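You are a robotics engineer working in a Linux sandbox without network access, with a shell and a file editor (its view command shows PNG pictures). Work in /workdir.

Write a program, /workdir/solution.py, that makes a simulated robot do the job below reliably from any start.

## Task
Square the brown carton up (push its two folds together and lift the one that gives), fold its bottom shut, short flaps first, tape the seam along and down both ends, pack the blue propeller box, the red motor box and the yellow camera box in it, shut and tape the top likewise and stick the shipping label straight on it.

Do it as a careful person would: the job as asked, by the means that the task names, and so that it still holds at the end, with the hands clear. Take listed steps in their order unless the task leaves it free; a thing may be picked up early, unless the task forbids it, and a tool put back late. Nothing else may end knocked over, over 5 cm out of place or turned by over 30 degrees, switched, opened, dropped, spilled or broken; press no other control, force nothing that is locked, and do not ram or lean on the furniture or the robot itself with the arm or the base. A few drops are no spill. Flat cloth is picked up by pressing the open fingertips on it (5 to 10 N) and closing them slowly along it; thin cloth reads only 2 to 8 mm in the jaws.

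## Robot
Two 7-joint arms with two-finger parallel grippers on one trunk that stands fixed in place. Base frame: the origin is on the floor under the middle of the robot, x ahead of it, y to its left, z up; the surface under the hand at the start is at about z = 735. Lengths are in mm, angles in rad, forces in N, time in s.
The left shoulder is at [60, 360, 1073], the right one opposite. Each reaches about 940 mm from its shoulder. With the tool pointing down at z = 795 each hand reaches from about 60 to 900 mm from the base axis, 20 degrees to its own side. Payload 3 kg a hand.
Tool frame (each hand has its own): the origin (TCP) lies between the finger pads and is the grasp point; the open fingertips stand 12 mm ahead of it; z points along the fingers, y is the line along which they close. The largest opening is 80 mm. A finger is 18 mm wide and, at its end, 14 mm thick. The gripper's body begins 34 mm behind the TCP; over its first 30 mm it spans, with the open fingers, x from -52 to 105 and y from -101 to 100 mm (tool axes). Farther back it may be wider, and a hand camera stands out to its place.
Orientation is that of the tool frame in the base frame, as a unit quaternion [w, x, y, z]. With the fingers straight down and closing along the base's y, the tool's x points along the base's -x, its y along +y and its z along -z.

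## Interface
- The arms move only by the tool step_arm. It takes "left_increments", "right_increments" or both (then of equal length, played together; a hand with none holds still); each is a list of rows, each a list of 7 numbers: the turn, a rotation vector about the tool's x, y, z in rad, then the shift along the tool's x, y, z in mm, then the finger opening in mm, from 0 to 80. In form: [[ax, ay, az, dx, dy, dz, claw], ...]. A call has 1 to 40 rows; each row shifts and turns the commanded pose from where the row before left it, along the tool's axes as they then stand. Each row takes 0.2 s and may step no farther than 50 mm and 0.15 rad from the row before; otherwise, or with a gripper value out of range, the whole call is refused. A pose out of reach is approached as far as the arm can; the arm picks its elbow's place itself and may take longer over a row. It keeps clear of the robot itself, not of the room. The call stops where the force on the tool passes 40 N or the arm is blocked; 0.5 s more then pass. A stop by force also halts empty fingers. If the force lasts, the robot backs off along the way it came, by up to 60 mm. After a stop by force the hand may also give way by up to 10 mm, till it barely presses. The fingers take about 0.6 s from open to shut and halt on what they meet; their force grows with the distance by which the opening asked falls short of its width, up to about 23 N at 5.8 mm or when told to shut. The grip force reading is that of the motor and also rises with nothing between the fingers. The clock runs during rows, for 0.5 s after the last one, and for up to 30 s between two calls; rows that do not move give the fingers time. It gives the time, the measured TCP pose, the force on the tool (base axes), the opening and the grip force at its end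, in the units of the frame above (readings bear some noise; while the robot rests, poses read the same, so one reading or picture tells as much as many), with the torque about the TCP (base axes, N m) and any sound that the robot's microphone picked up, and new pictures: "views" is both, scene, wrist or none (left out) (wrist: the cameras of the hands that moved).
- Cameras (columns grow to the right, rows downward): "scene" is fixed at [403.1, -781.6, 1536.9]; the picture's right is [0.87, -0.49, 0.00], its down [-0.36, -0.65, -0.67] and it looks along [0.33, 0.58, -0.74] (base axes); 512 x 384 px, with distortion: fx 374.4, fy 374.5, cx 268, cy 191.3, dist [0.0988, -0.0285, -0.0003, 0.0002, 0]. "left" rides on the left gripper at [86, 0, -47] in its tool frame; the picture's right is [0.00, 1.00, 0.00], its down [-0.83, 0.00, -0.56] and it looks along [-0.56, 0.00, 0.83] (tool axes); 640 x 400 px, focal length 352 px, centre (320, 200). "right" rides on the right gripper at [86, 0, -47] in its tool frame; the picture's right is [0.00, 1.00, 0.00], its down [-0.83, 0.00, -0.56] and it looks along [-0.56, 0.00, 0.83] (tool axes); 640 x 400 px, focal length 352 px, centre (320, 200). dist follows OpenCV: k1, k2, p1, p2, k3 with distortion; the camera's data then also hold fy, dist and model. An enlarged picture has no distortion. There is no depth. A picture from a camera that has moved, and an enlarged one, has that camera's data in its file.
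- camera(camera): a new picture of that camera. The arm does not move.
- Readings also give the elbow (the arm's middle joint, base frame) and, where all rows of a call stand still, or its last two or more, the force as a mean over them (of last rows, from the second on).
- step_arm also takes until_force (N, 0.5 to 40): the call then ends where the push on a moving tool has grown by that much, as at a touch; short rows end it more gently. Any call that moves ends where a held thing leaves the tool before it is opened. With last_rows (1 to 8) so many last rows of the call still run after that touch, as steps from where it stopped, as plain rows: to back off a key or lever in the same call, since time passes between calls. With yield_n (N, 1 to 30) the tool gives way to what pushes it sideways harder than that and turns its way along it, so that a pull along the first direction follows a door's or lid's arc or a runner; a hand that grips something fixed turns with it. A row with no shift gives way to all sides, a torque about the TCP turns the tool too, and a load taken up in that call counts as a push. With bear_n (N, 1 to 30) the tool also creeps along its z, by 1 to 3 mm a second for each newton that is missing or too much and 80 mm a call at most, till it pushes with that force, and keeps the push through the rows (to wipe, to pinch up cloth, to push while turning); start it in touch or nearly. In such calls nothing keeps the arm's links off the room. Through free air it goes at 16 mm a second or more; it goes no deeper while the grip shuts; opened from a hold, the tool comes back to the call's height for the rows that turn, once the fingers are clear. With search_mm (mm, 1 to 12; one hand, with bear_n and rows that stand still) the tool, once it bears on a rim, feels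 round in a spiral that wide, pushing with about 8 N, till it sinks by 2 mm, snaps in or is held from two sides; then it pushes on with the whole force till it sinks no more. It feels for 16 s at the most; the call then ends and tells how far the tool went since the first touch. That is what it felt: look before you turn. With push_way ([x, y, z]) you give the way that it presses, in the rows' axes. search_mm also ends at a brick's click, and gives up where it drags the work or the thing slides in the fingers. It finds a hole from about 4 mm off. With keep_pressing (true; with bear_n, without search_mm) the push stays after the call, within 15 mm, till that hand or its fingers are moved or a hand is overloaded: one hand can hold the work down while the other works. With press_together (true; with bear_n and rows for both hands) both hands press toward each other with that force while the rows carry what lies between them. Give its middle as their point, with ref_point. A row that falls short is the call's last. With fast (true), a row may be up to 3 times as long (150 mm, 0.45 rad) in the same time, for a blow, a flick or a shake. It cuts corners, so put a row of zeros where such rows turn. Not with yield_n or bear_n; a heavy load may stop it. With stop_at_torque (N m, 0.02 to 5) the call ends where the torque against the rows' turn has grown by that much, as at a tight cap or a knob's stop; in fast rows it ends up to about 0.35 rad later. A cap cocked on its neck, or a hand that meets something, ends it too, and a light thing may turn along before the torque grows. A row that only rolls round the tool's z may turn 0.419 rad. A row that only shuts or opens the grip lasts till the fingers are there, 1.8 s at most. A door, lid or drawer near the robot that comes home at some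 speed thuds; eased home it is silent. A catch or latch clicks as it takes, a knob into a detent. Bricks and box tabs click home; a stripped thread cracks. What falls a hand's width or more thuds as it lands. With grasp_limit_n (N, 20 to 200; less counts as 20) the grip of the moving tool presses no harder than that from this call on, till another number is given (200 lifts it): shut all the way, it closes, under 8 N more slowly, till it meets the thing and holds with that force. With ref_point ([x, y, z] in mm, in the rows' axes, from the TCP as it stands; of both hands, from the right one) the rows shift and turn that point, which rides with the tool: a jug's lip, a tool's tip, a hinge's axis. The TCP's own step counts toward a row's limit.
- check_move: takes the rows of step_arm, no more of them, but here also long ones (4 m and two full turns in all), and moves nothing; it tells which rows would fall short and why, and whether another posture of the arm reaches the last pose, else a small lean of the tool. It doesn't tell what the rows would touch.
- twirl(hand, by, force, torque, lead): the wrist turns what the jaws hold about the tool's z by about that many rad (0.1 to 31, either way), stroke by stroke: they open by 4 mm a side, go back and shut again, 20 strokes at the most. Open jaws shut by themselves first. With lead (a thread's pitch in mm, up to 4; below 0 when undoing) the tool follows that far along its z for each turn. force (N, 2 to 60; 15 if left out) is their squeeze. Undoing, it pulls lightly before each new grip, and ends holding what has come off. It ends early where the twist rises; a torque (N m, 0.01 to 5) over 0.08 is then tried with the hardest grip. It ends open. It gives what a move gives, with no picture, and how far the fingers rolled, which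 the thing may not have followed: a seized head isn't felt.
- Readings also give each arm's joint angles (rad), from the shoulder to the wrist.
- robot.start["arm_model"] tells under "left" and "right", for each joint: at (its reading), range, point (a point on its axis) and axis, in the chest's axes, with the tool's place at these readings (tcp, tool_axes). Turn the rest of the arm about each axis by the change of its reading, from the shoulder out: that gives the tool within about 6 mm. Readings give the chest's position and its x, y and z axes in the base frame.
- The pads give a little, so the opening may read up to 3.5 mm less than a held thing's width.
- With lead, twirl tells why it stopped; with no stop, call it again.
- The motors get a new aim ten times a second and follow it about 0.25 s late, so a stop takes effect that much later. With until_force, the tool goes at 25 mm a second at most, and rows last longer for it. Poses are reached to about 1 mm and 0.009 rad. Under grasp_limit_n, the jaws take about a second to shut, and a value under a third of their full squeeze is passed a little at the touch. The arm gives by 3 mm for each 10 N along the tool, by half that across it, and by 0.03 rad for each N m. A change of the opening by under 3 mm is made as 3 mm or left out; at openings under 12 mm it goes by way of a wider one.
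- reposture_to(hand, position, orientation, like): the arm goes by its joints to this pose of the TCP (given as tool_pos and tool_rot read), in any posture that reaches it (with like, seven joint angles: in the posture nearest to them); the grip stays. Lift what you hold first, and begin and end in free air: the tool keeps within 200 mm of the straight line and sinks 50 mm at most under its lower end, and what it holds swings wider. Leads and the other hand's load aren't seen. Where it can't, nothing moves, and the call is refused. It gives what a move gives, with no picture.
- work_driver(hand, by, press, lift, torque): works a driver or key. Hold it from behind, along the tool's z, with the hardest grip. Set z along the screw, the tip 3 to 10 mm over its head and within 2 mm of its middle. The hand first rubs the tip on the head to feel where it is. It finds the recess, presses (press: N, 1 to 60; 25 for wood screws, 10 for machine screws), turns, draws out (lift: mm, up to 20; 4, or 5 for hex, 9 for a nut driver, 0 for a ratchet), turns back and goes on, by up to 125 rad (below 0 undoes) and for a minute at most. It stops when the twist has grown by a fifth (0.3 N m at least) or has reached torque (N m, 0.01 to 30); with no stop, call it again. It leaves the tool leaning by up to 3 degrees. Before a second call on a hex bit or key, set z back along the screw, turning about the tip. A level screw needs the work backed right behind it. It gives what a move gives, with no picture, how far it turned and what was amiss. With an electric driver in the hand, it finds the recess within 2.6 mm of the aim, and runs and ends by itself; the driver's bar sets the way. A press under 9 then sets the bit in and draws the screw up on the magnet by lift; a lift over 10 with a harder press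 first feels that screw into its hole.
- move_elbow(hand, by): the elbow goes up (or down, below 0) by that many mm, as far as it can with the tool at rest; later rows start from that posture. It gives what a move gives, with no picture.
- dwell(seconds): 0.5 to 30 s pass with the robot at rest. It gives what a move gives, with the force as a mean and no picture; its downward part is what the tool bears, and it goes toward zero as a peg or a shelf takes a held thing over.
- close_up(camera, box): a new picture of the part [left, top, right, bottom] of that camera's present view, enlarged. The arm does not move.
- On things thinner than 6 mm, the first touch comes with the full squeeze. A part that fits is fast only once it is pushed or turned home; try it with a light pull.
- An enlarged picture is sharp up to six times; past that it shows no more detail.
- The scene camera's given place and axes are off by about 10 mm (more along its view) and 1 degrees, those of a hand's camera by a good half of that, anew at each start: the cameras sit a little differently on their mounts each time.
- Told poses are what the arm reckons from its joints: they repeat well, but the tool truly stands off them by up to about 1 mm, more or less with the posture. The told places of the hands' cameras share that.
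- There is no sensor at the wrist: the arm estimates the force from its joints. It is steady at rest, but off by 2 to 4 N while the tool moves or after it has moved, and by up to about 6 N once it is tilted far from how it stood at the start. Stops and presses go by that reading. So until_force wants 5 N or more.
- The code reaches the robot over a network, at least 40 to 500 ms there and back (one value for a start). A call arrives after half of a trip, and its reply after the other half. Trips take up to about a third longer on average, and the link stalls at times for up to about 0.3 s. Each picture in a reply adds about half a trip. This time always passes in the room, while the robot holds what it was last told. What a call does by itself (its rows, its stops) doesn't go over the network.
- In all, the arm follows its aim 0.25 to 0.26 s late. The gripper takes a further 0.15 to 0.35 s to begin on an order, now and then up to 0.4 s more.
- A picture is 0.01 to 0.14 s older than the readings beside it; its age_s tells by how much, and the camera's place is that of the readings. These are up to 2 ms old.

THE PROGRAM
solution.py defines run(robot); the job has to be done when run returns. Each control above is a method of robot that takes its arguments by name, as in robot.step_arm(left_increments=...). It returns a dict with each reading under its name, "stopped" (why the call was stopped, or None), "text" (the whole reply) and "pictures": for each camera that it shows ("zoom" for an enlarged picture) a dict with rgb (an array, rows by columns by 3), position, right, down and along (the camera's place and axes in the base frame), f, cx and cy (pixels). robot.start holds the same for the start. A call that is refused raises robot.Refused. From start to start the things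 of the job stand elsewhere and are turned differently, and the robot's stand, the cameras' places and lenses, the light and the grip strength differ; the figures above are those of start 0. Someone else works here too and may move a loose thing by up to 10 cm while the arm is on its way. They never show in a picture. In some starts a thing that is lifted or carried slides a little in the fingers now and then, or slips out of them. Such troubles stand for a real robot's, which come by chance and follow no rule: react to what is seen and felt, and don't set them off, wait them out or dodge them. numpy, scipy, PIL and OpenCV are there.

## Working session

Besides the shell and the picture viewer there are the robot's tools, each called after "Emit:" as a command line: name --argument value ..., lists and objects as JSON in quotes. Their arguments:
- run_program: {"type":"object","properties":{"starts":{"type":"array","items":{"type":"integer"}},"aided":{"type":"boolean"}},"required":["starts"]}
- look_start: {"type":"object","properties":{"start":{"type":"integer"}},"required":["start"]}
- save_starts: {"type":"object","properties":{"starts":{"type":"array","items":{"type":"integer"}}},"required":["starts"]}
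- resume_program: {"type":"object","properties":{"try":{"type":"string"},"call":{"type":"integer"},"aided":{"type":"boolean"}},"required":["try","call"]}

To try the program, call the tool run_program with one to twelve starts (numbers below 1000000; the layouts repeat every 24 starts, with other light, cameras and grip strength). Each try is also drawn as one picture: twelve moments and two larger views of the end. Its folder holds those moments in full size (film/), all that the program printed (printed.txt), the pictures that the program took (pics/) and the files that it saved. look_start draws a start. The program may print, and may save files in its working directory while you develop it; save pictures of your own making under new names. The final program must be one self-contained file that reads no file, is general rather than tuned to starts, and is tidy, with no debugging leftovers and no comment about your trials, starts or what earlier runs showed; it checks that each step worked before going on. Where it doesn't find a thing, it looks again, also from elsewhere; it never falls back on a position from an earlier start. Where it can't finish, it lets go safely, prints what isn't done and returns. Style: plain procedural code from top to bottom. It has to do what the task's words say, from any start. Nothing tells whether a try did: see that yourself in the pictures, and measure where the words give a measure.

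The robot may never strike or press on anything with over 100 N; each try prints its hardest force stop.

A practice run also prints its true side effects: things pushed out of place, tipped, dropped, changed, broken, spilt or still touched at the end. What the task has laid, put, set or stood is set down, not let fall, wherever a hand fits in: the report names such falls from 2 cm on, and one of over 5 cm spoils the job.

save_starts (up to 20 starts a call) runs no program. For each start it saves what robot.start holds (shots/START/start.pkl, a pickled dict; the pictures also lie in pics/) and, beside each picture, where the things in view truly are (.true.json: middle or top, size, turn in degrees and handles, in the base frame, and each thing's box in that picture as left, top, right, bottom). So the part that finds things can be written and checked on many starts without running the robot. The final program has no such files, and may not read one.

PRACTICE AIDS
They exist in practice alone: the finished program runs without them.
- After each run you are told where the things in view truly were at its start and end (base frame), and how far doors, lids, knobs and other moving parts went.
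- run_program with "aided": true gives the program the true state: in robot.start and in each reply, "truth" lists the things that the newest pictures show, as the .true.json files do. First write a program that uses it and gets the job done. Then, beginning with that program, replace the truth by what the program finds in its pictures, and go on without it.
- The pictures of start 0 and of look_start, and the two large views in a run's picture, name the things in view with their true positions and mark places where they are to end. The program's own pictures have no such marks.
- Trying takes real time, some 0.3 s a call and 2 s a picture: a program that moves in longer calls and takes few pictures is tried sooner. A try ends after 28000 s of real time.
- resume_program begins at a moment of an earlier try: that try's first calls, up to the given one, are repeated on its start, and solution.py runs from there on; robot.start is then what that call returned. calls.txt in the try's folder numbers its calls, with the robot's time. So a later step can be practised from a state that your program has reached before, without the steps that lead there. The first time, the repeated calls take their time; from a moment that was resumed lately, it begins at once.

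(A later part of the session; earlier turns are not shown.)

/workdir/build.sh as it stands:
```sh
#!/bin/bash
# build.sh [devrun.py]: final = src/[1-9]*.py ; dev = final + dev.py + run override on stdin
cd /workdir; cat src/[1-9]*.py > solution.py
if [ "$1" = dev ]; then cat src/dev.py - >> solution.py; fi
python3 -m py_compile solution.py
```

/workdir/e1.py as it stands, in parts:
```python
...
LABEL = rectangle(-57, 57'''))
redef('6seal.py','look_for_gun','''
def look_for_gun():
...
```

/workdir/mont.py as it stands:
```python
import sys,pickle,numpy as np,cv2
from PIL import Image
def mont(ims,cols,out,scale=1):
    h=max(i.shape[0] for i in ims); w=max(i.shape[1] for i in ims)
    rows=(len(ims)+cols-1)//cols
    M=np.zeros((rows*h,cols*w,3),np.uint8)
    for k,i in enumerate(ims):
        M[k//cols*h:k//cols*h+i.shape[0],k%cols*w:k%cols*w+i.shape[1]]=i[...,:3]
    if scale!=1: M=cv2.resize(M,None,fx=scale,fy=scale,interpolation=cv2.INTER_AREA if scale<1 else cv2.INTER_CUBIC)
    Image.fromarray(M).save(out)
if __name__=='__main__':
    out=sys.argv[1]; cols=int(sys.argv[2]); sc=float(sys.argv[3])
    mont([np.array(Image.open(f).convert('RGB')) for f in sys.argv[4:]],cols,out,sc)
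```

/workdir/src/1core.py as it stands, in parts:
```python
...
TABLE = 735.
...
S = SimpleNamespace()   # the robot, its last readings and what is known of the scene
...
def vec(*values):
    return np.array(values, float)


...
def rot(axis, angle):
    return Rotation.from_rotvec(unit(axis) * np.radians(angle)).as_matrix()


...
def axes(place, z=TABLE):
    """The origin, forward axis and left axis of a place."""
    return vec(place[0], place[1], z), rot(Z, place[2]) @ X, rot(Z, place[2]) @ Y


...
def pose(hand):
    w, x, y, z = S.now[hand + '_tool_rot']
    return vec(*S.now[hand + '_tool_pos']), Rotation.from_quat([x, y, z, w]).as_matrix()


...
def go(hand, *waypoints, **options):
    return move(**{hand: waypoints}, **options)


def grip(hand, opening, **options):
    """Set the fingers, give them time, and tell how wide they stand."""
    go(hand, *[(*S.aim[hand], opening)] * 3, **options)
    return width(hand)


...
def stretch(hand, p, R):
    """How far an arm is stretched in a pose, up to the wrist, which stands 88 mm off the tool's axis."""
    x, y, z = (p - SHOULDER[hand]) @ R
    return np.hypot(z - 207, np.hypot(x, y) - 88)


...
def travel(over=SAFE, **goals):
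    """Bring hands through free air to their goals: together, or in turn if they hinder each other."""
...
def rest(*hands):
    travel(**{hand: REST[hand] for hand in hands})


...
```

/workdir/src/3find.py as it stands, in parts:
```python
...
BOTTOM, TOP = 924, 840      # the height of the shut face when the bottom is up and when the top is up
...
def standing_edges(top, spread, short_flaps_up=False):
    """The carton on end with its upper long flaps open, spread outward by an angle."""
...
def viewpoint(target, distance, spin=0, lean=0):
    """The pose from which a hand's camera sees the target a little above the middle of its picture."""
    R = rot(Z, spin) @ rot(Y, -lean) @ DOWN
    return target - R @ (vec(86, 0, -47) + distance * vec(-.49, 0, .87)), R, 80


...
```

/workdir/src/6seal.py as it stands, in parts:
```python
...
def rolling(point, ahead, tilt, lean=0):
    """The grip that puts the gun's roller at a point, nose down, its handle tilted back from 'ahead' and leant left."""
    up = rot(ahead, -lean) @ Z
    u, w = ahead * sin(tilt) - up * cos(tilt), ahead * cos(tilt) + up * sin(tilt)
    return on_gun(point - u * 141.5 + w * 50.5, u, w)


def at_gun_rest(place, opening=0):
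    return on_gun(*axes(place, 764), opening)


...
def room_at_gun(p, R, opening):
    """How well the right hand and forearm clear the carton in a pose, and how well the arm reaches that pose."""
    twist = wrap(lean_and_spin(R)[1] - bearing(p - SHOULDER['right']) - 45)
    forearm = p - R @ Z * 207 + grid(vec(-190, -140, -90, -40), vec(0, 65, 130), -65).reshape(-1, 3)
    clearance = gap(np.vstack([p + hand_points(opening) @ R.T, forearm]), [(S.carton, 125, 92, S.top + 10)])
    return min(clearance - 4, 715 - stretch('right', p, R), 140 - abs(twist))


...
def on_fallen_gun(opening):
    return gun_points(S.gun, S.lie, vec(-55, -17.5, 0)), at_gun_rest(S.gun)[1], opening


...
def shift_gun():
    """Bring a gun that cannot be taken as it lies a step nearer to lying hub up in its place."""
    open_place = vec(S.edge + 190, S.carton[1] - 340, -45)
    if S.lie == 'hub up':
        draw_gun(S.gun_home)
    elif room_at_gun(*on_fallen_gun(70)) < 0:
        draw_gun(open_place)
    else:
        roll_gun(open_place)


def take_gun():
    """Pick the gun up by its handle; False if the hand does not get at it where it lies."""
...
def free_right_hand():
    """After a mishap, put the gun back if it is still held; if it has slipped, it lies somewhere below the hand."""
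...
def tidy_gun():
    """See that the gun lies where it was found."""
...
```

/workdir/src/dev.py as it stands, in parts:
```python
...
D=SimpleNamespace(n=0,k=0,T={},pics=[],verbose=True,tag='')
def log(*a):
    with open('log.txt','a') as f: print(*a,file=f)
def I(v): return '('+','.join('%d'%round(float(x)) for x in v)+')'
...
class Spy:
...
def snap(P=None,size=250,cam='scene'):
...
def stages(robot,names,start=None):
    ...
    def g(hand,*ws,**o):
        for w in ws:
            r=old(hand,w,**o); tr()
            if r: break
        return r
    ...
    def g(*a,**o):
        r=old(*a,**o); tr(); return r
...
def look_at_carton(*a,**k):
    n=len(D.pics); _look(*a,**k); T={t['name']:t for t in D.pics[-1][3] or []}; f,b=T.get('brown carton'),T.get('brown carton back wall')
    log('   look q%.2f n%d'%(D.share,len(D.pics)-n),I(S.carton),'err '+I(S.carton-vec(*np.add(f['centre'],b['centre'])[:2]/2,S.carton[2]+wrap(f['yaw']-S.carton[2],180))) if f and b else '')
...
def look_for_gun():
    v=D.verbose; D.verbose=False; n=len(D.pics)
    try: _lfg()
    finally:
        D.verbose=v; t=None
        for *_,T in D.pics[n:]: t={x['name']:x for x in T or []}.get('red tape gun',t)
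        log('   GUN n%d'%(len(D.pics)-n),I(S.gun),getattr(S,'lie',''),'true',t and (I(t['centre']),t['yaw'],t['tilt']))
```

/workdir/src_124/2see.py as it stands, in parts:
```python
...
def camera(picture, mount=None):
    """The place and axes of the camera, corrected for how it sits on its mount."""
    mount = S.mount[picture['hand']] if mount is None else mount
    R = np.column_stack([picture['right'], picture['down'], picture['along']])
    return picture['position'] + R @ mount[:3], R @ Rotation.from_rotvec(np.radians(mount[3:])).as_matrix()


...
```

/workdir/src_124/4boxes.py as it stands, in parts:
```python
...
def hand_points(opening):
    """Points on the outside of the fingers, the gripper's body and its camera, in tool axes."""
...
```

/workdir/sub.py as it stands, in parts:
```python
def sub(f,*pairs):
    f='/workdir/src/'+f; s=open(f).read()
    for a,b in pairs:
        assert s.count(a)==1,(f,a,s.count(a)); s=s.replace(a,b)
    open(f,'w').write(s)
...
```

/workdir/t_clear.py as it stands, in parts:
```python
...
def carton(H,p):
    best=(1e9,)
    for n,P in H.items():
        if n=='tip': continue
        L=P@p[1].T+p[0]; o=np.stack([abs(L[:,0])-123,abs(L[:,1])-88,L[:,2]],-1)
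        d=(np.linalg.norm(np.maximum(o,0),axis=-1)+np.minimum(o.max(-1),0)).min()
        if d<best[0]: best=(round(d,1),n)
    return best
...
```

Emit:
run_program --starts '[118,130,63]' --aided true

```text
start 118: the program ran to its end; ended at 469 s after 157 calls; force stops 0; side effects: none; picture: runs/126_start118/film.png
truly, at the start (base frame, mm): brown carton middle [705.0, -220.0, 737.0], turned -90.0 degrees; blue propeller box middle [623.0, 155.0, 750.0], turned 154.0 degrees; brown carton inside top [660.0, -220.0, 823.0], turned -90.0 degrees; red motor box middle [572.0, -21.0, 752.0], turned 67.0 degrees; yellow camera box middle [694.0, -42.0, 752.0], turned 152.0 degrees; shipping label middle [805.0, 35.0, 810.0], turned -90.0 degrees; brown carton front bottom flap middle [611.0, -220.0, 737.0], turned to 0.0 degrees (shut 90.0, open 0.0); brown carton left bottom flap middle [615.0, -185.0, 744.0], turned to 0.0 degrees (shut 90.0, open 0.0); brown carton back bottom flap middle [611.0, -390.0, 747.0], turned to 0.0 degrees (shut 90.0, open 0.0); brown carton left wall middle [705.0, -185.0, 744.0], turned to 2.0 degrees (shut 90.0, open 0.0); brown carton back wall middle [705.0, -390.0, 747.0], turned to 178.0 degrees (shut 90.0, open 0.0); brown carton left top flap middle [795.0, -185.0, 744.0], turned to 0.0 degrees (shut 90.0, open 0.0); brown carton front top flap middle [799.0, -220.0, 737.0], turned to 0.0 degrees (shut 90.0, open 0.0); brown carton back top flap middle [799.0, -390.0, 747.0], turned to 0.0 degrees (shut 90.0, open 0.0); label feeder middle [831.0, 35.0, 772.0], turned -90.0 degrees
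truly, at the end (base frame, mm): brown carton middle [650.0, -271.0, 871.0], turned 16.0 degrees; blue propeller box middle [619.0, 271.0, 750.0], turned 180.0 degrees; brown carton inside top [626.0, -188.0, 916.0], turned 16.0 degrees; red motor box middle [770.0, 270.0, 752.0], turned 90.0 degrees; yellow camera box middle [634.0, 166.0, 752.0], turned 90.0 degrees; shipping label middle [805.0, 35.0, 810.0], turned -90.0 degrees; red tape gun middle [720.0, -638.0, 764.0], turned 4.0 degrees; brown carton front bottom flap middle [638.0, -230.0, 922.0], turned to 90.2 degrees (shut 90.0, open 0.0); brown carton left bottom flap middle [554.0, -211.0, 918.0], turned to 90.1 degrees (shut 90.0, open 0.0); brown carton left wall middle [512.0, -221.0, 871.0], turned to 87.7 degrees (shut 90.0, open 0.0); brown carton front top flap middle [650.0, -271.0, 778.0], turned to 0.1 degrees (shut 90.0, open 0.0)
truly, parts that move: brown carton front bottom flap turns from 90 (shut) to 0 (open) degrees: 0 at the start, 0 to 90.3 on the way, 90.2 at the end; brown carton left bottom flap turns from 90 (shut) to 0 (open) degrees: 0 at the start, 0 to 168.7 on the way, 90.1 at the end; brown carton back bottom flap turns from 90 (shut) to 0 (open) degrees: 0 at the start, -2.8 to 90.3 on the way, 90.3 at the end; brown carton left wall turns from 90 (shut) to 0 (open) degrees: 2 at the start, 2 to 92.1 on the way, 87.7 at the end; brown carton back wall turns from 90 (shut) to 0 (open) degrees: 178 at the start, 87.9 to 178 on the way, 92.3 at the end; brown carton left top flap turns from 90 (shut) to 0 (open) degrees: 0 at the start, 0 to 0 on the way, 0 at the end; brown carton front top flap turns from 90 (shut) to 0 (open) degrees: 0 at the start, 0 to 1.1 on the way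, 0.1 at the end; brown carton back top flap turns from 90 (shut) to 0 (open) degrees: 0 at the start, -0.4 to 0.9 on the way, 0.9 at the end

start 130: the program ran to its end; ended at 387 s after 141 calls; force stops 0; side effects: none; picture: runs/126_start130/film.png
truly, at the start (base frame, mm): brown carton middle [644.0, -124.0, 737.0], turned -97.0 degrees; blue propeller box middle [600.0, 280.0, 750.0], turned -41.0 degrees; brown carton inside top [600.0, -119.0, 823.0], turned -97.0 degrees; red motor box middle [602.0, 73.0, 752.0], turned 123.0 degrees; yellow camera box middle [514.0, 61.0, 752.0], turned -106.0 degrees; shipping label middle [790.0, 82.0, 810.0], turned -96.0 degrees; brown carton back bottom flap middle [531.0, -282.0, 747.0], turned to 0.0 degrees (shut 90.0, open 0.0); brown carton back wall middle [624.0, -293.0, 747.0], turned to 178.0 degrees (shut 90.0, open 0.0); brown carton front bottom flap middle [551.0, -113.0, 737.0], turned to 0.0 degrees (shut 90.0, open 0.0); brown carton right bottom flap middle [531.0, -318.0, 740.0], turned to -0.0 degrees (shut 90.0, open 0.0); brown carton left bottom flap middle [559.0, -79.0, 744.0], turned to 0.0 degrees (shut 90.0, open 0.0); label feeder middle [816.0, 79.0, 772.0], turned -96.0 degrees; brown carton right wall middle [620.0, -328.0, 740.0], turned to 2.0 degrees (shut 90.0, open 0.0); brown carton left wall middle [648.0, -89.0, 744.0], turned to 2.0 degrees (shut 90.0, open 0.0); brown carton back top flap middle [718.0, -304.0, 747.0], turned to 0.0 degrees (shut 90.0, open 0.0); brown carton front top flap middle [737.0, -135.0, 737.0], turned to 0.0 degrees (shut 90.0, open 0.0)
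truly, at the end (base frame, mm): brown carton middle [638.0, -208.0, 871.0], turned 25.0 degrees; blue propeller box middle [600.0, 280.0, 750.0], turned -41.0 degrees; brown carton inside top [601.0, -129.0, 916.0], turned 25.0 degrees; red motor box middle [750.0, 271.0, 752.0], turned 90.0 degrees; yellow camera box middle [660.0, 375.0, 752.0], turned 0.0 degrees; shipping label middle [790.0, 82.0, 810.0], turned -96.0 degrees; red tape gun middle [740.0, -512.0, 764.0], turned 6.0 degrees; brown carton front bottom flap middle [620.0, -169.0, 922.0], turned to 90.2 degrees (shut 90.0, open 0.0); brown carton left bottom flap middle [534.0, -163.0, 918.0], turned to 90.0 degrees (shut 90.0, open 0.0); brown carton left wall middle [494.0, -179.0, 871.0], turned to 87.8 degrees (shut 90.0, open 0.0); brown carton front top flap middle [638.0, -208.0, 778.0], turned to 0.6 degrees (shut 90.0, open 0.0); brown carton left top flap middle [494.0, -179.0, 782.0], turned to 0.0 degrees (shut 90.0, open 0.0); brown carton back bottom flap middle [589.0, -87.0, 922.0], turned to 90.3 degrees (shut 90.0, open 0.0); brown carton back wall middle [570.0, -48.0, 871.0], turned to 92.2 degrees (shut 90.0, open 0.0); brown carton right bottom flap middle [675.0, -93.0, 918.0], turned to 90.0 degrees (shut 90.0, open 0.0)
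truly, parts that move: brown carton back bottom flap turns from 90 (shut) to 0 (open) degrees: 0 at the start, -2.8 to 90.3 on the way, 90.3 at the end; brown carton back wall turns from 90 (shut) to 0 (open) degrees: 178 at the start, 88.3 to 178 on the way, 92.2 at the end; brown carton front bottom flap turns from 90 (shut) to 0 (open) degrees: 0 at the start, 0 to 90.3 on the way, 90.2 at the end; brown carton right bottom flap turns from 90 (shut) to 0 (open) degrees: -0 at the start, -0 to 168.9 on the way, 90 at the end; brown carton left bottom flap turns from 90 (shut) to 0 (open) degrees: 0 at the start, 0 to 171.8 on the way, 90 at the end; brown carton right wall turns from 90 (shut) to 0 (open) degrees: 2 at the start, 2 to 91.8 on the way, 87.8 at the end; brown carton left wall turns from 90 (shut) to 0 (open) degrees: 2 at the start, 2 to 91.8 on the way, 87.8 at the end; brown carton back top flap turns from 90 (shut) to 0 (open) degrees: 0 at the start, -1.1 to 1.2 on the way, 0.8 at the end

start 63: the program ran to its end; ended at 367 s after 137 calls; force stops 0; side effects: none; picture: runs/126_start63/film.png
truly, at the start (base frame, mm): brown carton middle [755.0, -220.0, 737.0], turned -90.0 degrees; blue propeller box middle [728.0, 207.0, 750.0], turned 57.0 degrees; brown carton inside top [710.0, -220.0, 823.0], turned -90.0 degrees; red motor box middle [734.0, -30.0, 752.0], turned 20.0 degrees; yellow camera box middle [643.0, -22.0, 752.0], turned -180.0 degrees; shipping label middle [855.0, 35.0, 810.0], turned -90.0 degrees; brown carton back bottom flap middle [661.0, -390.0, 747.0], turned to 0.0 degrees (shut 90.0, open 0.0); brown carton right bottom flap middle [665.0, -425.0, 740.0], turned to -0.0 degrees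 (shut 90.0, open 0.0); brown carton front bottom flap middle [661.0, -220.0, 737.0], turned to 0.0 degrees (shut 90.0, open 0.0); brown carton back wall middle [755.0, -390.0, 747.0], turned to 178.0 degrees (shut 90.0, open 0.0); brown carton left bottom flap middle [665.0, -185.0, 744.0], turned to 0.0 degrees (shut 90.0, open 0.0); brown carton right wall middle [755.0, -425.0, 740.0], turned to 2.0 degrees (shut 90.0, open 0.0); brown carton left wall middle [755.0, -185.0, 744.0], turned to 2.0 degrees (shut 90.0, open 0.0); label feeder middle [881.0, 35.0, 772.0], turned -90.0 degrees; brown carton back top flap middle [849.0, -390.0, 747.0], turned to 0.0 degrees (shut 90.0, open 0.0); brown carton right top flap middle [845.0, -425.0, 740.0], turned to -0.0 degrees (shut 90.0, open 0.0)
truly, at the end (base frame, mm): brown carton middle [671.0, -246.0, 871.0], turned 9.0 degrees; blue propeller box middle [728.0, 207.0, 750.0], turned 57.0 degrees; brown carton inside top [657.0, -160.0, 916.0], turned 9.0 degrees; red motor box middle [609.0, 150.0, 752.0], turned 90.0 degrees; yellow camera box middle [639.0, 270.0, 752.0], turned 90.0 degrees; shipping label middle [855.0, 35.0, 810.0], turned -90.0 degrees; red tape gun middle [774.0, -631.0, 764.0], turned 14.0 degrees
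truly, parts that move: brown carton back bottom flap turns from 90 (shut) to 0 (open) degrees: 0 at the start, -2.8 to 90.3 on the way, 90.3 at the end; brown carton right bottom flap turns from 90 (shut) to 0 (open) degrees: -0 at the start, -0 to 172 on the way, 90 at the end; brown carton front bottom flap turns from 90 (shut) to 0 (open) degrees: 0 at the start, 0 to 90.3 on the way, 90.2 at the end; brown carton back wall turns from 90 (shut) to 0 (open) degrees: 178 at the start, 87.1 to 178 on the way, 92.3 at the end; brown carton left bottom flap turns from 90 (shut) to 0 (open) degrees: 0 at the start, 0 to 168 on the way, 90 at the end; brown carton right wall turns from 90 (shut) to 0 (open) degrees: 2 at the start, 2 to 93 on the way, 87.7 at the end; brown carton left wall turns from 90 (shut) to 0 (open) degrees: 2 at the start, 2 to 93 on the way, 87.7 at the end; brown carton back top flap turns from 90 (shut) to 0 (open) degrees: 0 at the start, 0 to 1.1 on the way, 0.9 at the end
```

```bash
cd /workdir; for s in 118 130 63; do echo "--- $s"; sed -n '/== fold_bottom/,$p' runs/126_start$s/log.txt | grep -v "look q" | grep "GUN\|left the tool\|==\|tape_seen\|FAIL\|stopped" | cut -c1-200; done
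```

```text
--- 118
== fold_bottom call 110 t=335
   GUN n1 (719,-638,5) hub up true None
   tape_seen [True, True, True] standing (628,-190,16)
   GUN n1 (720,-637,4) hub up true ('(720,-638,764)', 4.0, 0)
== tape_bottom call 157 t=467
--- 130
== fold_bottom call 93 t=260
   GUN n1 (739,-513,6) hub up true None
   tape_seen [True, True, True] standing (598,-130,24)
   GUN n1 (741,-511,6) hub up true ('(740,-512,764)', 6.0, 0)
== tape_bottom call 141 t=385
--- 63
== fold_bottom call 93 t=250
   GUN n1 (769,-638,5) hub up true None
#125 l(657,79,1027) e(0,-1,-1) F(0,1,-1) g80 r(728,-659,810) e(-2,-1,1) F(-1,-1,-1) g0 stopped in row 21 (right hand): the held thing left the tool; the commanded pose is now the measured one heard: s
   tape_seen [True, True, True] standing (664,-160,8)
   GUN n1 (774,-631,14) hub up true ('(774,-631,764)', 14.0, 0)
== tape_bottom call 137 t=366
```

```bash
cd /workdir && cat >> src/dev.py <<'E'
def gtruth(tag=''):
    r=S.robot.r.camera(camera='scene'); D.n+=1; t={x['name']:x for x in r['truth']}; g=t.get('red tape gun'); c=t.get('brown carton')
    log('   TRUE',tag,g and (I(g['centre']),g['yaw'],g['tilt']),'carton',c and I([*c['centre'],c['yaw']]))
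def drop(k):
    top=S.top=BOTTOM; v=D.verbose; D.verbose=False
    look_at_carton(top-20,standing_edges(top,-42)); rest('left'); look_for_gun()
    if S.gun_home is None: S.gun_home=S.gun
    assert take_gun()
    middle, ahead, left = axes(S.carton, top); end=123.3; far=-53; near=-60
    def roller(x, z, tilt, y=0, lean=0): return rolling(middle + ahead * x + left * y + Z * z, ahead, tilt, lean)
    a=roller(end, 815 - top, 42, -300, 22); b=roller(20, 815 - top, 42, -300, 22)
    ways={0:[a],1:[a,roller(end+15,-80,32,-228,13)],2:[a,roller(end + 30, far, 22, -155, 4)],3:[a,roller(end + 30, far, 22, -155, 4),roller(end+30,far,15,-78,2)],
          4:[b],5:[b,roller(-60,-80,41,-230,11)],6:[b,roller(-end - 36, near + 10, 40, -160)],7:[a,roller(end + 30, far, 22, -155, 4),roller(end+30,far,8)]}
    log('DROP',k)
    with suppress(Slipped): go('right',*ways[k]); grip('right',50)
    S.aim['right']=pose('right'); S.claw['right']=50
    free_right_hand(); travel(over=top + 130, right=viewpoint(vec(*S.carton[:2], top - 20), 400, S.carton[2] + 90, 15))
    look_at_carton(top - 20, standing_edges(top, -42), here=True); gtruth('dropped'); snap(vec(*S.gun[:2],800),300); D.verbose=v
    tidy_gun(); gtruth('tidied')
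_sg=shift_gun
def shift_gun():
    log('   shift room %.0f'%room_at_gun(*on_fallen_gun(70)))
    try: _sg()
    finally: gtruth('shifted')
E
./build.sh dev <<'E'
def run(robot):
    stages(robot,[lambda k=k: drop(k) for k in (4,0,5,1,6,2,3)],'/workdir/runs/126_start130/mark_fold_bottom.pkl')
E
```

```text
(no output)
```

Emit:
resume_program --try "126_start130" --call 93 --aided true

```text
start 130: the program ran to its end; ended at 1076 s after 390 calls; force stops 0; side effects: none; picture: runs/127_start130/film.png
truly, at the start (base frame, mm): brown carton middle [644.0, -124.0, 737.0], turned -97.0 degrees; blue propeller box middle [600.0, 280.0, 750.0], turned -41.0 degrees; brown carton inside top [600.0, -119.0, 823.0], turned -97.0 degrees; red motor box middle [602.0, 73.0, 752.0], turned 123.0 degrees; yellow camera box middle [514.0, 61.0, 752.0], turned -106.0 degrees; shipping label middle [790.0, 82.0, 810.0], turned -96.0 degrees; brown carton back bottom flap middle [531.0, -282.0, 747.0], turned to 0.0 degrees (shut 90.0, open 0.0); brown carton back wall middle [624.0, -293.0, 747.0], turned to 178.0 degrees (shut 90.0, open 0.0); brown carton front bottom flap middle [551.0, -113.0, 737.0], turned to 0.0 degrees (shut 90.0, open 0.0); brown carton right bottom flap middle [531.0, -318.0, 740.0], turned to -0.0 degrees (shut 90.0, open 0.0); brown carton left bottom flap middle [559.0, -79.0, 744.0], turned to 0.0 degrees (shut 90.0, open 0.0); label feeder middle [816.0, 79.0, 772.0], turned -96.0 degrees; brown carton right wall middle [620.0, -328.0, 740.0], turned to 2.0 degrees (shut 90.0, open 0.0); brown carton left wall middle [648.0, -89.0, 744.0], turned to 2.0 degrees (shut 90.0, open 0.0); brown carton back top flap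 middle [718.0, -304.0, 747.0], turned to 0.0 degrees (shut 90.0, open 0.0); brown carton front top flap middle [737.0, -135.0, 737.0], turned to 0.0 degrees (shut 90.0, open 0.0)
truly, at the end (base frame, mm): brown carton middle [613.0, -120.0, 871.0], turned 35.0 degrees; blue propeller box middle [600.0, 280.0, 750.0], turned -41.0 degrees; red motor box middle [750.0, 271.0, 752.0], turned 90.0 degrees; yellow camera box middle [660.0, 375.0, 752.0], turned 0.0 degrees; shipping label middle [790.0, 82.0, 810.0], turned -96.0 degrees; brown carton back bottom flap middle [537.0, 1.0, 952.0], turned to 45.8 degrees (shut 90.0, open 0.0); brown carton back wall middle [520.0, 26.0, 871.0], turned to 92.3 degrees (shut 90.0, open 0.0); red tape gun middle [652.0, -383.0, 762.0], turned -47.0 degrees; brown carton left bottom flap middle [502.0, -93.0, 918.0], turned to 90.0 degrees (shut 90.0, open 0.0)
truly, parts that move: brown carton back bottom flap turns from 90 (shut) to 0 (open) degrees: 0 at the start, -2.8 to 90.3 on the way, 45.8 at the end; brown carton back wall turns from 90 (shut) to 0 (open) degrees: 178 at the start, 88.3 to 178 on the way, 92.3 at the end; brown carton front bottom flap turns from 90 (shut) to 0 (open) degrees: 0 at the start, 0 to 90.3 on the way, 46 at the end; brown carton right bottom flap turns from 90 (shut) to 0 (open) degrees: -0 at the start, -0 to 168.9 on the way, 90 at the end; brown carton left bottom flap turns from 90 (shut) to 0 (open) degrees: 0 at the start, 0 to 171.8 on the way, 90 at the end; brown carton right wall turns from 90 (shut) to 0 (open) degrees: 2 at the start, 2 to 91.8 on the way, 87.7 at the end; brown carton left wall turns from 90 (shut) to 0 (open) degrees: 2 at the start, 2 to 91.8 on the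 way, 87.7 at the end; brown carton back top flap turns from 90 (shut) to 0 (open) degrees: 0 at the start, -1.1 to 2 on the way, 2 at the end
```

```bash
cd /workdir; grep -v "look q\|^    T\|snap" runs/127_start130/log.txt | grep "DROP\|GUN\|TRUE\|shift\|FAIL\|stopped\|short\|refused\|confirm\|letting" | cut -c1-220
```

```text
   GUN n1 (740,-513,6) hub up true ('(738,-514,764)', 6.0, 0)
   confirm True
DROP 4
   TRUE dropped ('(522,-343,764)', -6.0, 0) carton (628,-214,871,23)
   GUN n3 (525,-343,-7) hub up true ('(522,-343,764)', -6.0, 0)
   confirm True
   GUN n1 (740,-513,6) hub up true ('(738,-514,764)', 6.0, 0)
   TRUE tidied ('(738,-514,764)', 6.0, 0) carton (628,-214,871,23)
   GUN n1 (740,-513,6) hub up true ('(738,-514,764)', 6.0, 0)
   confirm True
DROP 0
   TRUE dropped ('(807,-437,764)', 36.0, 0) carton (619,-193,871,23)
   GUN n1 (806,-435,36) hub up true ('(807,-437,764)', 36.0, 0)
   confirm True
   GUN n1 (742,-512,5) hub up true ('(740,-514,764)', 6.0, 0)
   TRUE tidied ('(740,-514,764)', 6.0, 0) carton (619,-193,871,23)
   GUN n1 (742,-512,6) hub up true ('(740,-514,764)', 6.0, 0)
   confirm True
DROP 5
   TRUE dropped ('(495,-298,764)', -2.0, 0) carton (618,-179,871,20)
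   GUN n1 (496,-297,-2) hub up true ('(495,-298,764)', -2.0, 0)
   confirm True
   GUN n1 (741,-512,6) hub up true ('(739,-513,764)', 6.0, 0)
   TRUE tidied ('(739,-513,764)', 6.0, 0) carton (618,-179,871,20)
   GUN n1 (741,-511,6) hub up true ('(739,-513,764)', 6.0, 0)
   confirm True
DROP 1
   TRUE dropped None carton (613,-120,871,35)
   GUN n9 (828,-137,-58) plate up true ('(827,-139,762)', -63.0, 176)
   shift room -45
   TRUE shifted ('(656,-382,762)', -51.0, 176) carton (613,-120,871,35)
   GUN n9 (655,-383,-51) plate up true ('(656,-382,762)', -51.0, 176)
   shift room -21
   TRUE shifted ('(652,-382,762)', -45.0, 176) carton (613,-120,871,35)
   GUN n9 (655,-381,-43) plate up true ('(652,-382,762)', -45.0, 176)
   shift room -22
   TRUE shifted ('(647,-382,762)', -47.0, 176) carton (613,-120,871,35)
   GUN n9 (649,-382,-45) plate up true ('(647,-382,762)', -47.0, 176)
   shift room -25
   TRUE shifted ('(647,-380,762)', -47.0, 176) carton (613,-120,871,35)
   GUN n9 (649,-379,-45) plate up true ('(647,-380,762)', -47.0, 176)
   shift room -28
   TRUE shifted ('(648,-380,762)', -47.0, 176) carton (613,-120,871,35)
   GUN n9 (650,-379,-45) plate up true ('(648,-380,762)', -47.0, 176)
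   shift room -26
   TRUE shifted ('(649,-380,762)', -47.0, 176) carton (613,-120,871,35)
   GUN n9 (650,-379,-45) plate up true ('(649,-380,762)', -47.0, 176)
   shift room -27
   TRUE shifted ('(649,-381,762)', -47.0, 176) carton (613,-120,871,35)
   GUN n9 (650,-379,-45) plate up true ('(649,-381,762)', -47.0, 176)
   shift room -26
   TRUE shifted ('(649,-381,762)', -47.0, 176) carton (613,-120,871,35)
   GUN n9 (650,-380,-45) plate up true ('(649,-381,762)', -47.0, 176)
   shift room -26
   TRUE shifted ('(648,-381,762)', -47.0, 176) carton (613,-120,871,35)
   GUN n9 (646,-377,-45) plate up true ('(648,-381,762)', -47.0, 176)
   shift room -30
   TRUE shifted ('(652,-383,762)', -47.0, 176) carton (613,-120,871,35)
FAIL Trouble('the tape gun could not be put back') [('<lambda>', 2165), ('drop', 2158), ('tidy_gun', 1560)]
letting go
```

```bash
cd /workdir && cat > g4.py <<'E'
from off import *
S.top=924
for edge in (450,470,510,560):
  for y,yaw in ((-540,-45),(-590,-45),(-560,-30),(-590,-30),(-590,-15)):
    o=[]
    for lie in ('plate up','on its roll'):
        r=[]
        for cy in(-210,-130):
          for cyaw in (0,28):
            S.carton=vec(edge+130,cy,cyaw); S.gun=vec(edge+190,y,yaw); S.lie=lie
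            r.append(room_at_gun(*on_fallen_gun(70)))
        o.append(round(min(r)))
    place=S.gun
    for angle in(78,40,-40):
        R = rot(axes(place)[1], angle) @ at_gun_rest(place)[1]
        p = at_gun_rest(place)[0] * (1, 1, 0) + Z * (TABLE + 6 - min(hand_points(80) @ R[2]))
        o+=['|',round(p[2]),round(stretch('right',p,R))]
    print(edge,y,yaw,*o)
E
python3 g4.py
```

```text
450 -540 -45 -31 -17 | 835 407 | 787 413 | 787 511
450 -590 -45 14 19 | 835 431 | 787 432 | 787 515
450 -560 -30 6 23 | 835 456 | 787 440 | 787 477
450 -590 -30 32 48 | 835 474 | 787 454 | 787 481
450 -590 -15 63 80 | 835 531 | 787 488 | 787 456
470 -540 -45 -31 -17 | 835 423 | 787 430 | 787 530
470 -590 -45 14 19 | 835 446 | 787 449 | 787 535
470 -560 -30 6 23 | 835 471 | 787 456 | 787 496
470 -590 -30 32 48 | 835 488 | 787 470 | 787 500
470 -590 -15 63 80 | 835 544 | 787 504 | 787 475
510 -540 -45 -31 -17 | 835 456 | 787 466 | 787 569
510 -590 -45 14 19 | 835 478 | 787 483 | 787 573
510 -560 -30 6 23 | 835 502 | 787 490 | 787 534
510 -590 -30 32 48 | 835 518 | 787 503 | 787 538
510 -590 -15 63 80 | 835 573 | 787 536 | 787 512
560 -540 -45 -31 -17 | 835 499 | 787 510 | 787 618
560 -590 -45 14 19 | 835 519 | 787 526 | 787 622
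560 -560 -30 6 23 | 835 542 | 787 534 | 787 583
560 -590 -30 32 48 | 835 557 | 787 546 | 787 586
560 -590 -15 63 80 | 835 610 | 787 578 | 787 559
```

```bash
cd /workdir && python3 - <<'E'
from sub import *
sub('6seal.py',("open_place = vec(S.edge + 190, S.carton[1] - 340, -45)","open_place = vec(S.edge + 200, -580, -25)"))
sub('dev.py',("    try: _sg()\n    finally: gtruth('shifted')","    try: _sg()\n    finally: gtruth('shifted'); snap(vec(*S.gun[:2],800),260)"))
E
./build.sh dev <<'E'
def run(robot):
    stages(robot,[lambda k=k: drop(k) for k in (1,)],'/workdir/runs/126_start130/mark_fold_bottom.pkl')
E
```

```text
(no output)
```

Emit:
resume_program --try "126_start130" --call 93 --aided true

```text
start 130: the program ran to its end; ended at 523 s after 122 calls; force stops 0; side effects: none; picture: runs/128_start130/film.png
truly, at the start (base frame, mm): brown carton middle [644.0, -124.0, 737.0], turned -97.0 degrees; blue propeller box middle [600.0, 280.0, 750.0], turned -41.0 degrees; brown carton inside top [600.0, -119.0, 823.0], turned -97.0 degrees; red motor box middle [602.0, 73.0, 752.0], turned 123.0 degrees; yellow camera box middle [514.0, 61.0, 752.0], turned -106.0 degrees; shipping label middle [790.0, 82.0, 810.0], turned -96.0 degrees; brown carton back bottom flap middle [531.0, -282.0, 747.0], turned to 0.0 degrees (shut 90.0, open 0.0); brown carton back wall middle [624.0, -293.0, 747.0], turned to 178.0 degrees (shut 90.0, open 0.0); brown carton front bottom flap middle [551.0, -113.0, 737.0], turned to 0.0 degrees (shut 90.0, open 0.0); brown carton right bottom flap middle [531.0, -318.0, 740.0], turned to -0.0 degrees (shut 90.0, open 0.0); brown carton left bottom flap middle [559.0, -79.0, 744.0], turned to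 0.0 degrees (shut 90.0, open 0.0); label feeder middle [816.0, 79.0, 772.0], turned -96.0 degrees; brown carton right wall middle [620.0, -328.0, 740.0], turned to 2.0 degrees (shut 90.0, open 0.0); brown carton left wall middle [648.0, -89.0, 744.0], turned to 2.0 degrees (shut 90.0, open 0.0); brown carton back top flap middle [718.0, -304.0, 747.0], turned to 0.0 degrees (shut 90.0, open 0.0); brown carton front top flap middle [737.0, -135.0, 737.0], turned to 0.0 degrees (shut 90.0, open 0.0)
truly, at the end (base frame, mm): brown carton middle [631.0, -96.0, 871.0], turned 50.0 degrees; blue propeller box middle [600.0, 280.0, 750.0], turned -41.0 degrees; brown carton inside top [565.0, -41.0, 916.0], turned 50.0 degrees; yellow camera box middle [660.0, 375.0, 752.0], turned 0.0 degrees; shipping label middle [790.0, 82.0, 810.0], turned -96.0 degrees; red tape gun middle [740.0, -512.0, 764.0], turned 6.0 degrees; brown carton back bottom flap middle [526.0, 0.0, 952.0], turned to 45.9 degrees (shut 90.0, open 0.0); brown carton back wall middle [502.0, 20.0, 871.0], turned to 92.3 degrees (shut 90.0, open 0.0); brown carton right bottom flap middle [616.0, 23.0, 918.0], turned to 90.0 degrees (shut 90.0, open 0.0); brown carton right wall middle [645.0, 55.0, 871.0], turned to 87.7 degrees (shut 90.0, open 0.0); brown carton left wall middle [488.0, -131.0, 871.0], turned to 87.7 degrees (shut 90.0, open 0.0); brown carton left bottom flap middle [517.0, -99.0, 918.0], turned to 90.0 degrees (shut 90.0, open 0.0); brown carton back top flap middle [503.0, 19.0, 778.0], turned to 1.8 degrees (shut 90.0, open 0.0); brown carton front bottom flap middle [607.0, -76.0, 952.0], turned to 46.3 degrees (shut 90.0, open 0.0); brown carton left top flap middle [488.0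, -131.0, 782.0], turned to 0.0 degrees (shut 90.0, open 0.0)
truly, parts that move: brown carton back bottom flap turns from 90 (shut) to 0 (open) degrees: 0 at the start, 0 to 46.1 on the way, 45.9 at the end; brown carton back wall turns from 90 (shut) to 0 (open) degrees: 178 at the start, 92.3 to 178 on the way, 92.3 at the end; brown carton front bottom flap turns from 90 (shut) to 0 (open) degrees: 0 at the start, 0 to 46.4 on the way, 46.3 at the end; brown carton right bottom flap turns from 90 (shut) to 0 (open) degrees: -0 at the start, -0 to 90 on the way, 90 at the end; brown carton left bottom flap turns from 90 (shut) to 0 (open) degrees: 0 at the start, 0 to 90 on the way, 90 at the end; brown carton right wall turns from 90 (shut) to 0 (open) degrees: 2 at the start, 2 to 87.7 on the way, 87.7 at the end; brown carton left wall turns from 90 (shut) to 0 (open) degrees: 2 at the start, 2 to 87.7 on the way, 87.7 at the end; brown carton back top flap turns from 90 (shut) to 0 (open) degrees: 0 at the start, -0.4 to 1.8 on the way, 1.8 at the end
```

```bash
cd /workdir; d=$(ls -d runs/*_start130 | tail -1); echo $d; sed -n '/DROP/,$p' $d/log.txt | grep -v "look q\|^    T" | cut -c1-200 | head -70
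```

```text
runs/128_start130
DROP 1
   TRUE dropped ('(791,-221,762)', -68.0, 176) carton (631,-96,871,50)
   snap s01
   GUN n9 (792,-221,-64) plate up true ('(791,-221,762)', -68.0, 176)
   shift room -45
#132 r(817,-247,834) e(1,1,0) F(0,1,2) g40  
#133 r(817,-249,806) e(1,-1,2) F(1,-1,2) g40  
#134 r(766,-499,805) e(70,87,1) F(2,2,14) g40  
#135 r(698,-585,805) e(3,1,1) F(2,1,14) g40  
#136 r(696,-586,836) e(-3,-1,-9) F(1,1,0) g40  
   TRUE shifted ('(659,-577,762)', -29.0, 176) carton (631,-96,871,50)
   snap s02
   GUN n9 (661,-576,-29) plate up true ('(659,-577,762)', -29.0, 176)
   shift room 84
#158 r(621,-535,822) e(-1,-1,0) F(1,-1,-1) g70  
#159 r(621,-535,761) e(0,0,-1) F(0,0,0) g70  
#160 r(621,-535,761) e(0,-1,-1) F(-1,-1,-1) g22 M-0.08 gf39  
#161 r(622,-535,822) e(1,0,0) F(1,-1,-5) g22 M0.12 gf39  
#162 r(616,-579,895) e(0,0,-1) F(1,1,-4) g22 M0.04 gf39  
#163 r(617,-579,834) e(0,-1,-1) F(2,-2,-4) g22 M0.52 gf39  
#164 r(617,-579,835) e(1,-1,0) F(1,0,2) g80  
#165 r(576,-621,936) e(0,-1,-1) F(2,-2,0) g80  
   TRUE shifted ('(619,-598,784)', -30.0, 90) carton (631,-96,871,50)
   snap s03
   GUN n9 (623,-599,-31) on its roll true ('(619,-598,784)', -30.0, 90)
   shift room 86
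#190 r(572,-570,840) e(-1,-1,0) F(3,0,-1) g70  
#191 r(574,-570,839) e(0,-1,-1) F(2,0,-1) g70  
#192 r(574,-570,780) e(0,0,0) F(1,-1,-2) g70  
#193 r(574,-570,780) e(0,0,0) F(1,-1,-2) g34  
#194 r(573,-570,840) e(0,-1,0) F(1,1,-5) g34  
#195 r(616,-578,846) e(0,0,0) F(0,-2,-6) g34  
#196 r(616,-579,809) e(0,0,22) F(3,0,-3) g34 stopped in row 10 (right hand): the force on the tool changed by as much as was asked; the commanded pose now lies on the row's line, as far along as the t
#197 r(616,-579,809) e(0,-1,0) F(2,-2,1) g80  
#198 r(585,-604,942) e(2,0,0) F(1,0,1) g80  
   TRUE shifted ('(666,-611,764)', -41.0, 0) carton (631,-96,871,50)
   snap s04
   GUN n1 (667,-611,-41) hub up true ('(666,-611,764)', -41.0, 0)
#204 r(626,-597,839) e(1,1,0) F(0,-1,-1) g80  
   confirm True
#206 r(626,-598,805) e(1,0,1) F(1,-1,-2) g60  
#207 r(626,-598,765) e(1,0,1) F(0,-1,-2) g60  
#208 r(626,-598,765) e(1,0,1) F(0,-2,-2) g22 M0.01 gf39  
#209 r(626,-597,809) e(0,1,0) F(0,-2,-6) g22 M-0.01 gf39  
#210 r(703,-533,766) e(1,1,1) F(1,-1,-5) g22 M-0.10 gf39  
#211 r(703,-533,766) e(1,1,1) F(2,0,0) g60  
#212 r(702,-535,896) e(0,0,1) F(3,0,-2) g60  
   GUN n1 (742,-511,6) hub up true ('(740,-512,764)', 6.0, 0)
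   TRUE tidied ('(740,-512,764)', 6.0, 0) carton (631,-96,871,50)
```

```bash
cd /workdir && grep -n "^def " src/5carton.py src/7pack.py | cut -c1-110; python3 - <<'E'
import re
for f,names in(('5carton.py',['look_at_carton','drag','drag_carton','slide','stand_bottom_up','turn_over','clasp']),('7pack.py',['slide','turn_over','drag'])):
    s=open('/workdir/src/'+f).read()
    for n in names:
        m=re.search(r'^def %s\(.*?(?=^\S|\Z)'%n,s,re.S|re.M)
        if m: print(m.group(0))
E
```

```text
src/5carton.py:4:def look_at_flat(guess):
src/5carton.py:14:def drag(goal, spot, spin=0):
src/5carton.py:27:def drag_carton():
src/5carton.py:40:def square_up(harder):
src/5carton.py:88:def step_onto_roof():
src/5carton.py:104:def true_up():
src/5carton.py:125:def crease_bottom_short_flaps():
src/5carton.py:155:def stand_bottom_up():
src/5carton.py:182:def look_at_carton(z, *models, here=False):
src/7pack.py:5:def turn_over():
src/7pack.py:36:def slide(goal, spread):
src/7pack.py:54:def spread_long_flaps():
src/7pack.py:71:def shows_inside(picture, colour, z):
src/7pack.py:79:def lower_in(colour, hold, top):
src/7pack.py:96:def pack(colour, floor):
src/7pack.py:120:def pack_boxes():
src/7pack.py:126:def crease_top_short_flaps():
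def look_at_carton(z, *models, here=False):
    """Find the standing carton with the right hand's camera; it looks like one of the models."""
    def finder(picture):
        fits = [fit(picture, shades(picture), edges, S.carton, 110, 25) for edges in models]
        place, share = max(fits, key=lambda found: found[1])
        return place if share > .45 else None

    views = around(vec(*S.carton[:2], z), 400, S.carton[2] + vec(90, 60, 0), 15)
    S.carton = seek('right', 'the carton', finder, views, here)

def drag(goal, spot, spin=0):
    """Press the right hand's open fingertips on a spot of the carton and slide it toward a place."""
    def pressing(place, lift=0):
        return placed(place[None], spot[None])[0, 0] + Z * lift, rot(Z, place[2] + spin) @ DOWN, 80

    way = goal - S.carton
    way[:2] += unit(way[:2]) * 6
    travel(over=spot[2] + 66, right=pressing(S.carton, 21))
    go('right', pressing(S.carton), step=6)
    go('right', pressing(S.carton + way * vec(.35, .5, .15)), pressing(S.carton + way), step=12, turn=3)
    go('right', pressing(S.carton + way, 36), step=18)



def drag_carton():
    """Slide the flat carton to the front of the table, where both hands reach it."""
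    travel(over=S.clear, left=REST['left'])
    look_at_flat(S.carton)
    for attempt in range(6):
        way = S.lying - S.carton
        if np.linalg.norm(way[:2]) < 14 and abs(way[2]) < 4:
            return
        drag(S.lying, vec(0, -105, 754))
        look_at_flat(S.lying)
    raise Trouble('the flat carton could not be brought into reach')



def stand_bottom_up():
    """Pinch the upper long flap and swing the carton on end."""
    S.clear = 1000
    S.carton = seek('right', 'the squared carton', lambda p: find_carton(p, ROOF, S.carton),
                    around(vec(*S.carton[:2], 910), 330, (90, 60, 0)))
    rest('right')
    middle, ahead, _ = axes(S.carton, 821.5)
    pinch, R = middle - ahead * 109 + Z * 87, pointing(S.carton[2], 0, -90)

    def carrying(share, lift):
        tip = 90 * min(share, 1)
        spin = (S.standing[2] + 90 - S.carton[2]) * share / 2
        Q = rot(Z, spin + S.carton[2]) @ rot(Y, tip) @ rot(Z, -S.carton[2])
        spot = S.carton[:2] + (S.standing[:2] - S.carton[:2]) * share / 2
        return vec(*spot, TABLE + 137 * sin(tip) + 87 * cos(tip) + lift) + Q @ (pinch - middle), Q @ R

    go('left', (pinch - ahead * 75, R, 50))
    go('left', (pinch, R), step=15)
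    if not 1 < grip('left', 0) < 7:
        raise Trouble('the long flap was missed')
    go('left', *[carrying(share, 20) for share in np.linspace(0, 2, 13)], step=25)
    go('left', carrying(2, 0), step=5)
    grip('left', 30)
    go('left', shifted(S.aim['left'], Z * 60))
    S.carton, S.clear, S.erect = S.standing.copy(), SAFE, True



def slide(goal, spread):
    """Take the upright carton by its right long flap, which is spread by this angle, and slide it to a place."""
    def pinching(place, arm, opening):
        middle, ahead, left = axes(place, TOP - 1)
        R = rot(ahead, spread) @ rot(Z, place[2]) @ DOWN
        return middle - left * 86.5 - R @ Z * arm, R, opening

    start = S.carton
    travel(over=990, right=pinching(start, 120, 50))
    go('right', pinching(start, 66, 50), step=15)
    if not 1 < grip('right', 0) < 7:
        raise Trouble('the long flap was missed')
    go('right', *[pinching(start + (goal - start) * share, 66, 0) for share in np.linspace(0, 1, 7)], step=15, turn=5)
    grip('right', 40)
    go('right', pinching(goal, 125, 40))
    S.carton = goal.copy()



def turn_over():
    """Take the carton between both hands by its long walls and turn it end over end."""
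    def holding(turn, place, z, clearance):
        middle, _, left = axes(place, z)
        ways = {}
        for hand, side in SIDES.items():
            R = rot(left, turn - 180) @ pointing(place[2] - 90 * side, -14 * cos(turn))
            ways[hand] = middle + left * side * (88.3 + clearance + 9 * abs(left @ R @ X)) - R @ Z * 12, R, 80
        return ways

    def through(*stops, **options):
        move(**{hand: [holding(*stop)[hand] for stop in stops] for hand in HANDS}, **options)

    start, goal = S.carton, S.standing
    travel(over=1040, right=holding(180, start, 1040, 60)['right'])
    go('right', *[holding(turn, start, 1040, 60)['right'] for turn in range(150, -1, -30)])
    reach_across(holding(0, start, 1020, 45), 1080, 'across, rolled')
    through((0, start, 890, 22), (0, start, 851, 12))
    through((0, start, 851, -6), step=4)
    if (force('left') - force('right')) @ axes(start)[2] < 10:
        raise Trouble('the carton is not between the hands')
    S.carrying = True
    through((0, start, 915, -6), step=15)
    through(*[(turn, start + (goal - start) * turn / 180, 915, -6) for turn in range(15, 181, 15)], turn=6)
    through((180, goal, 822, -6), step=18)
    through((180, goal, 807, -6), (180, goal, 807, 8), step=4)
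    S.carrying = False
    through((180, goal, 830, 40), (180, goal, 960, 60))
    S.carton, S.clear = goal.copy(), 985
```

```bash
cd /workdir && python3 mont.py v/m.png 2 .9 runs/128_start130/s0[1-4].png
```

```text
(no output)
```

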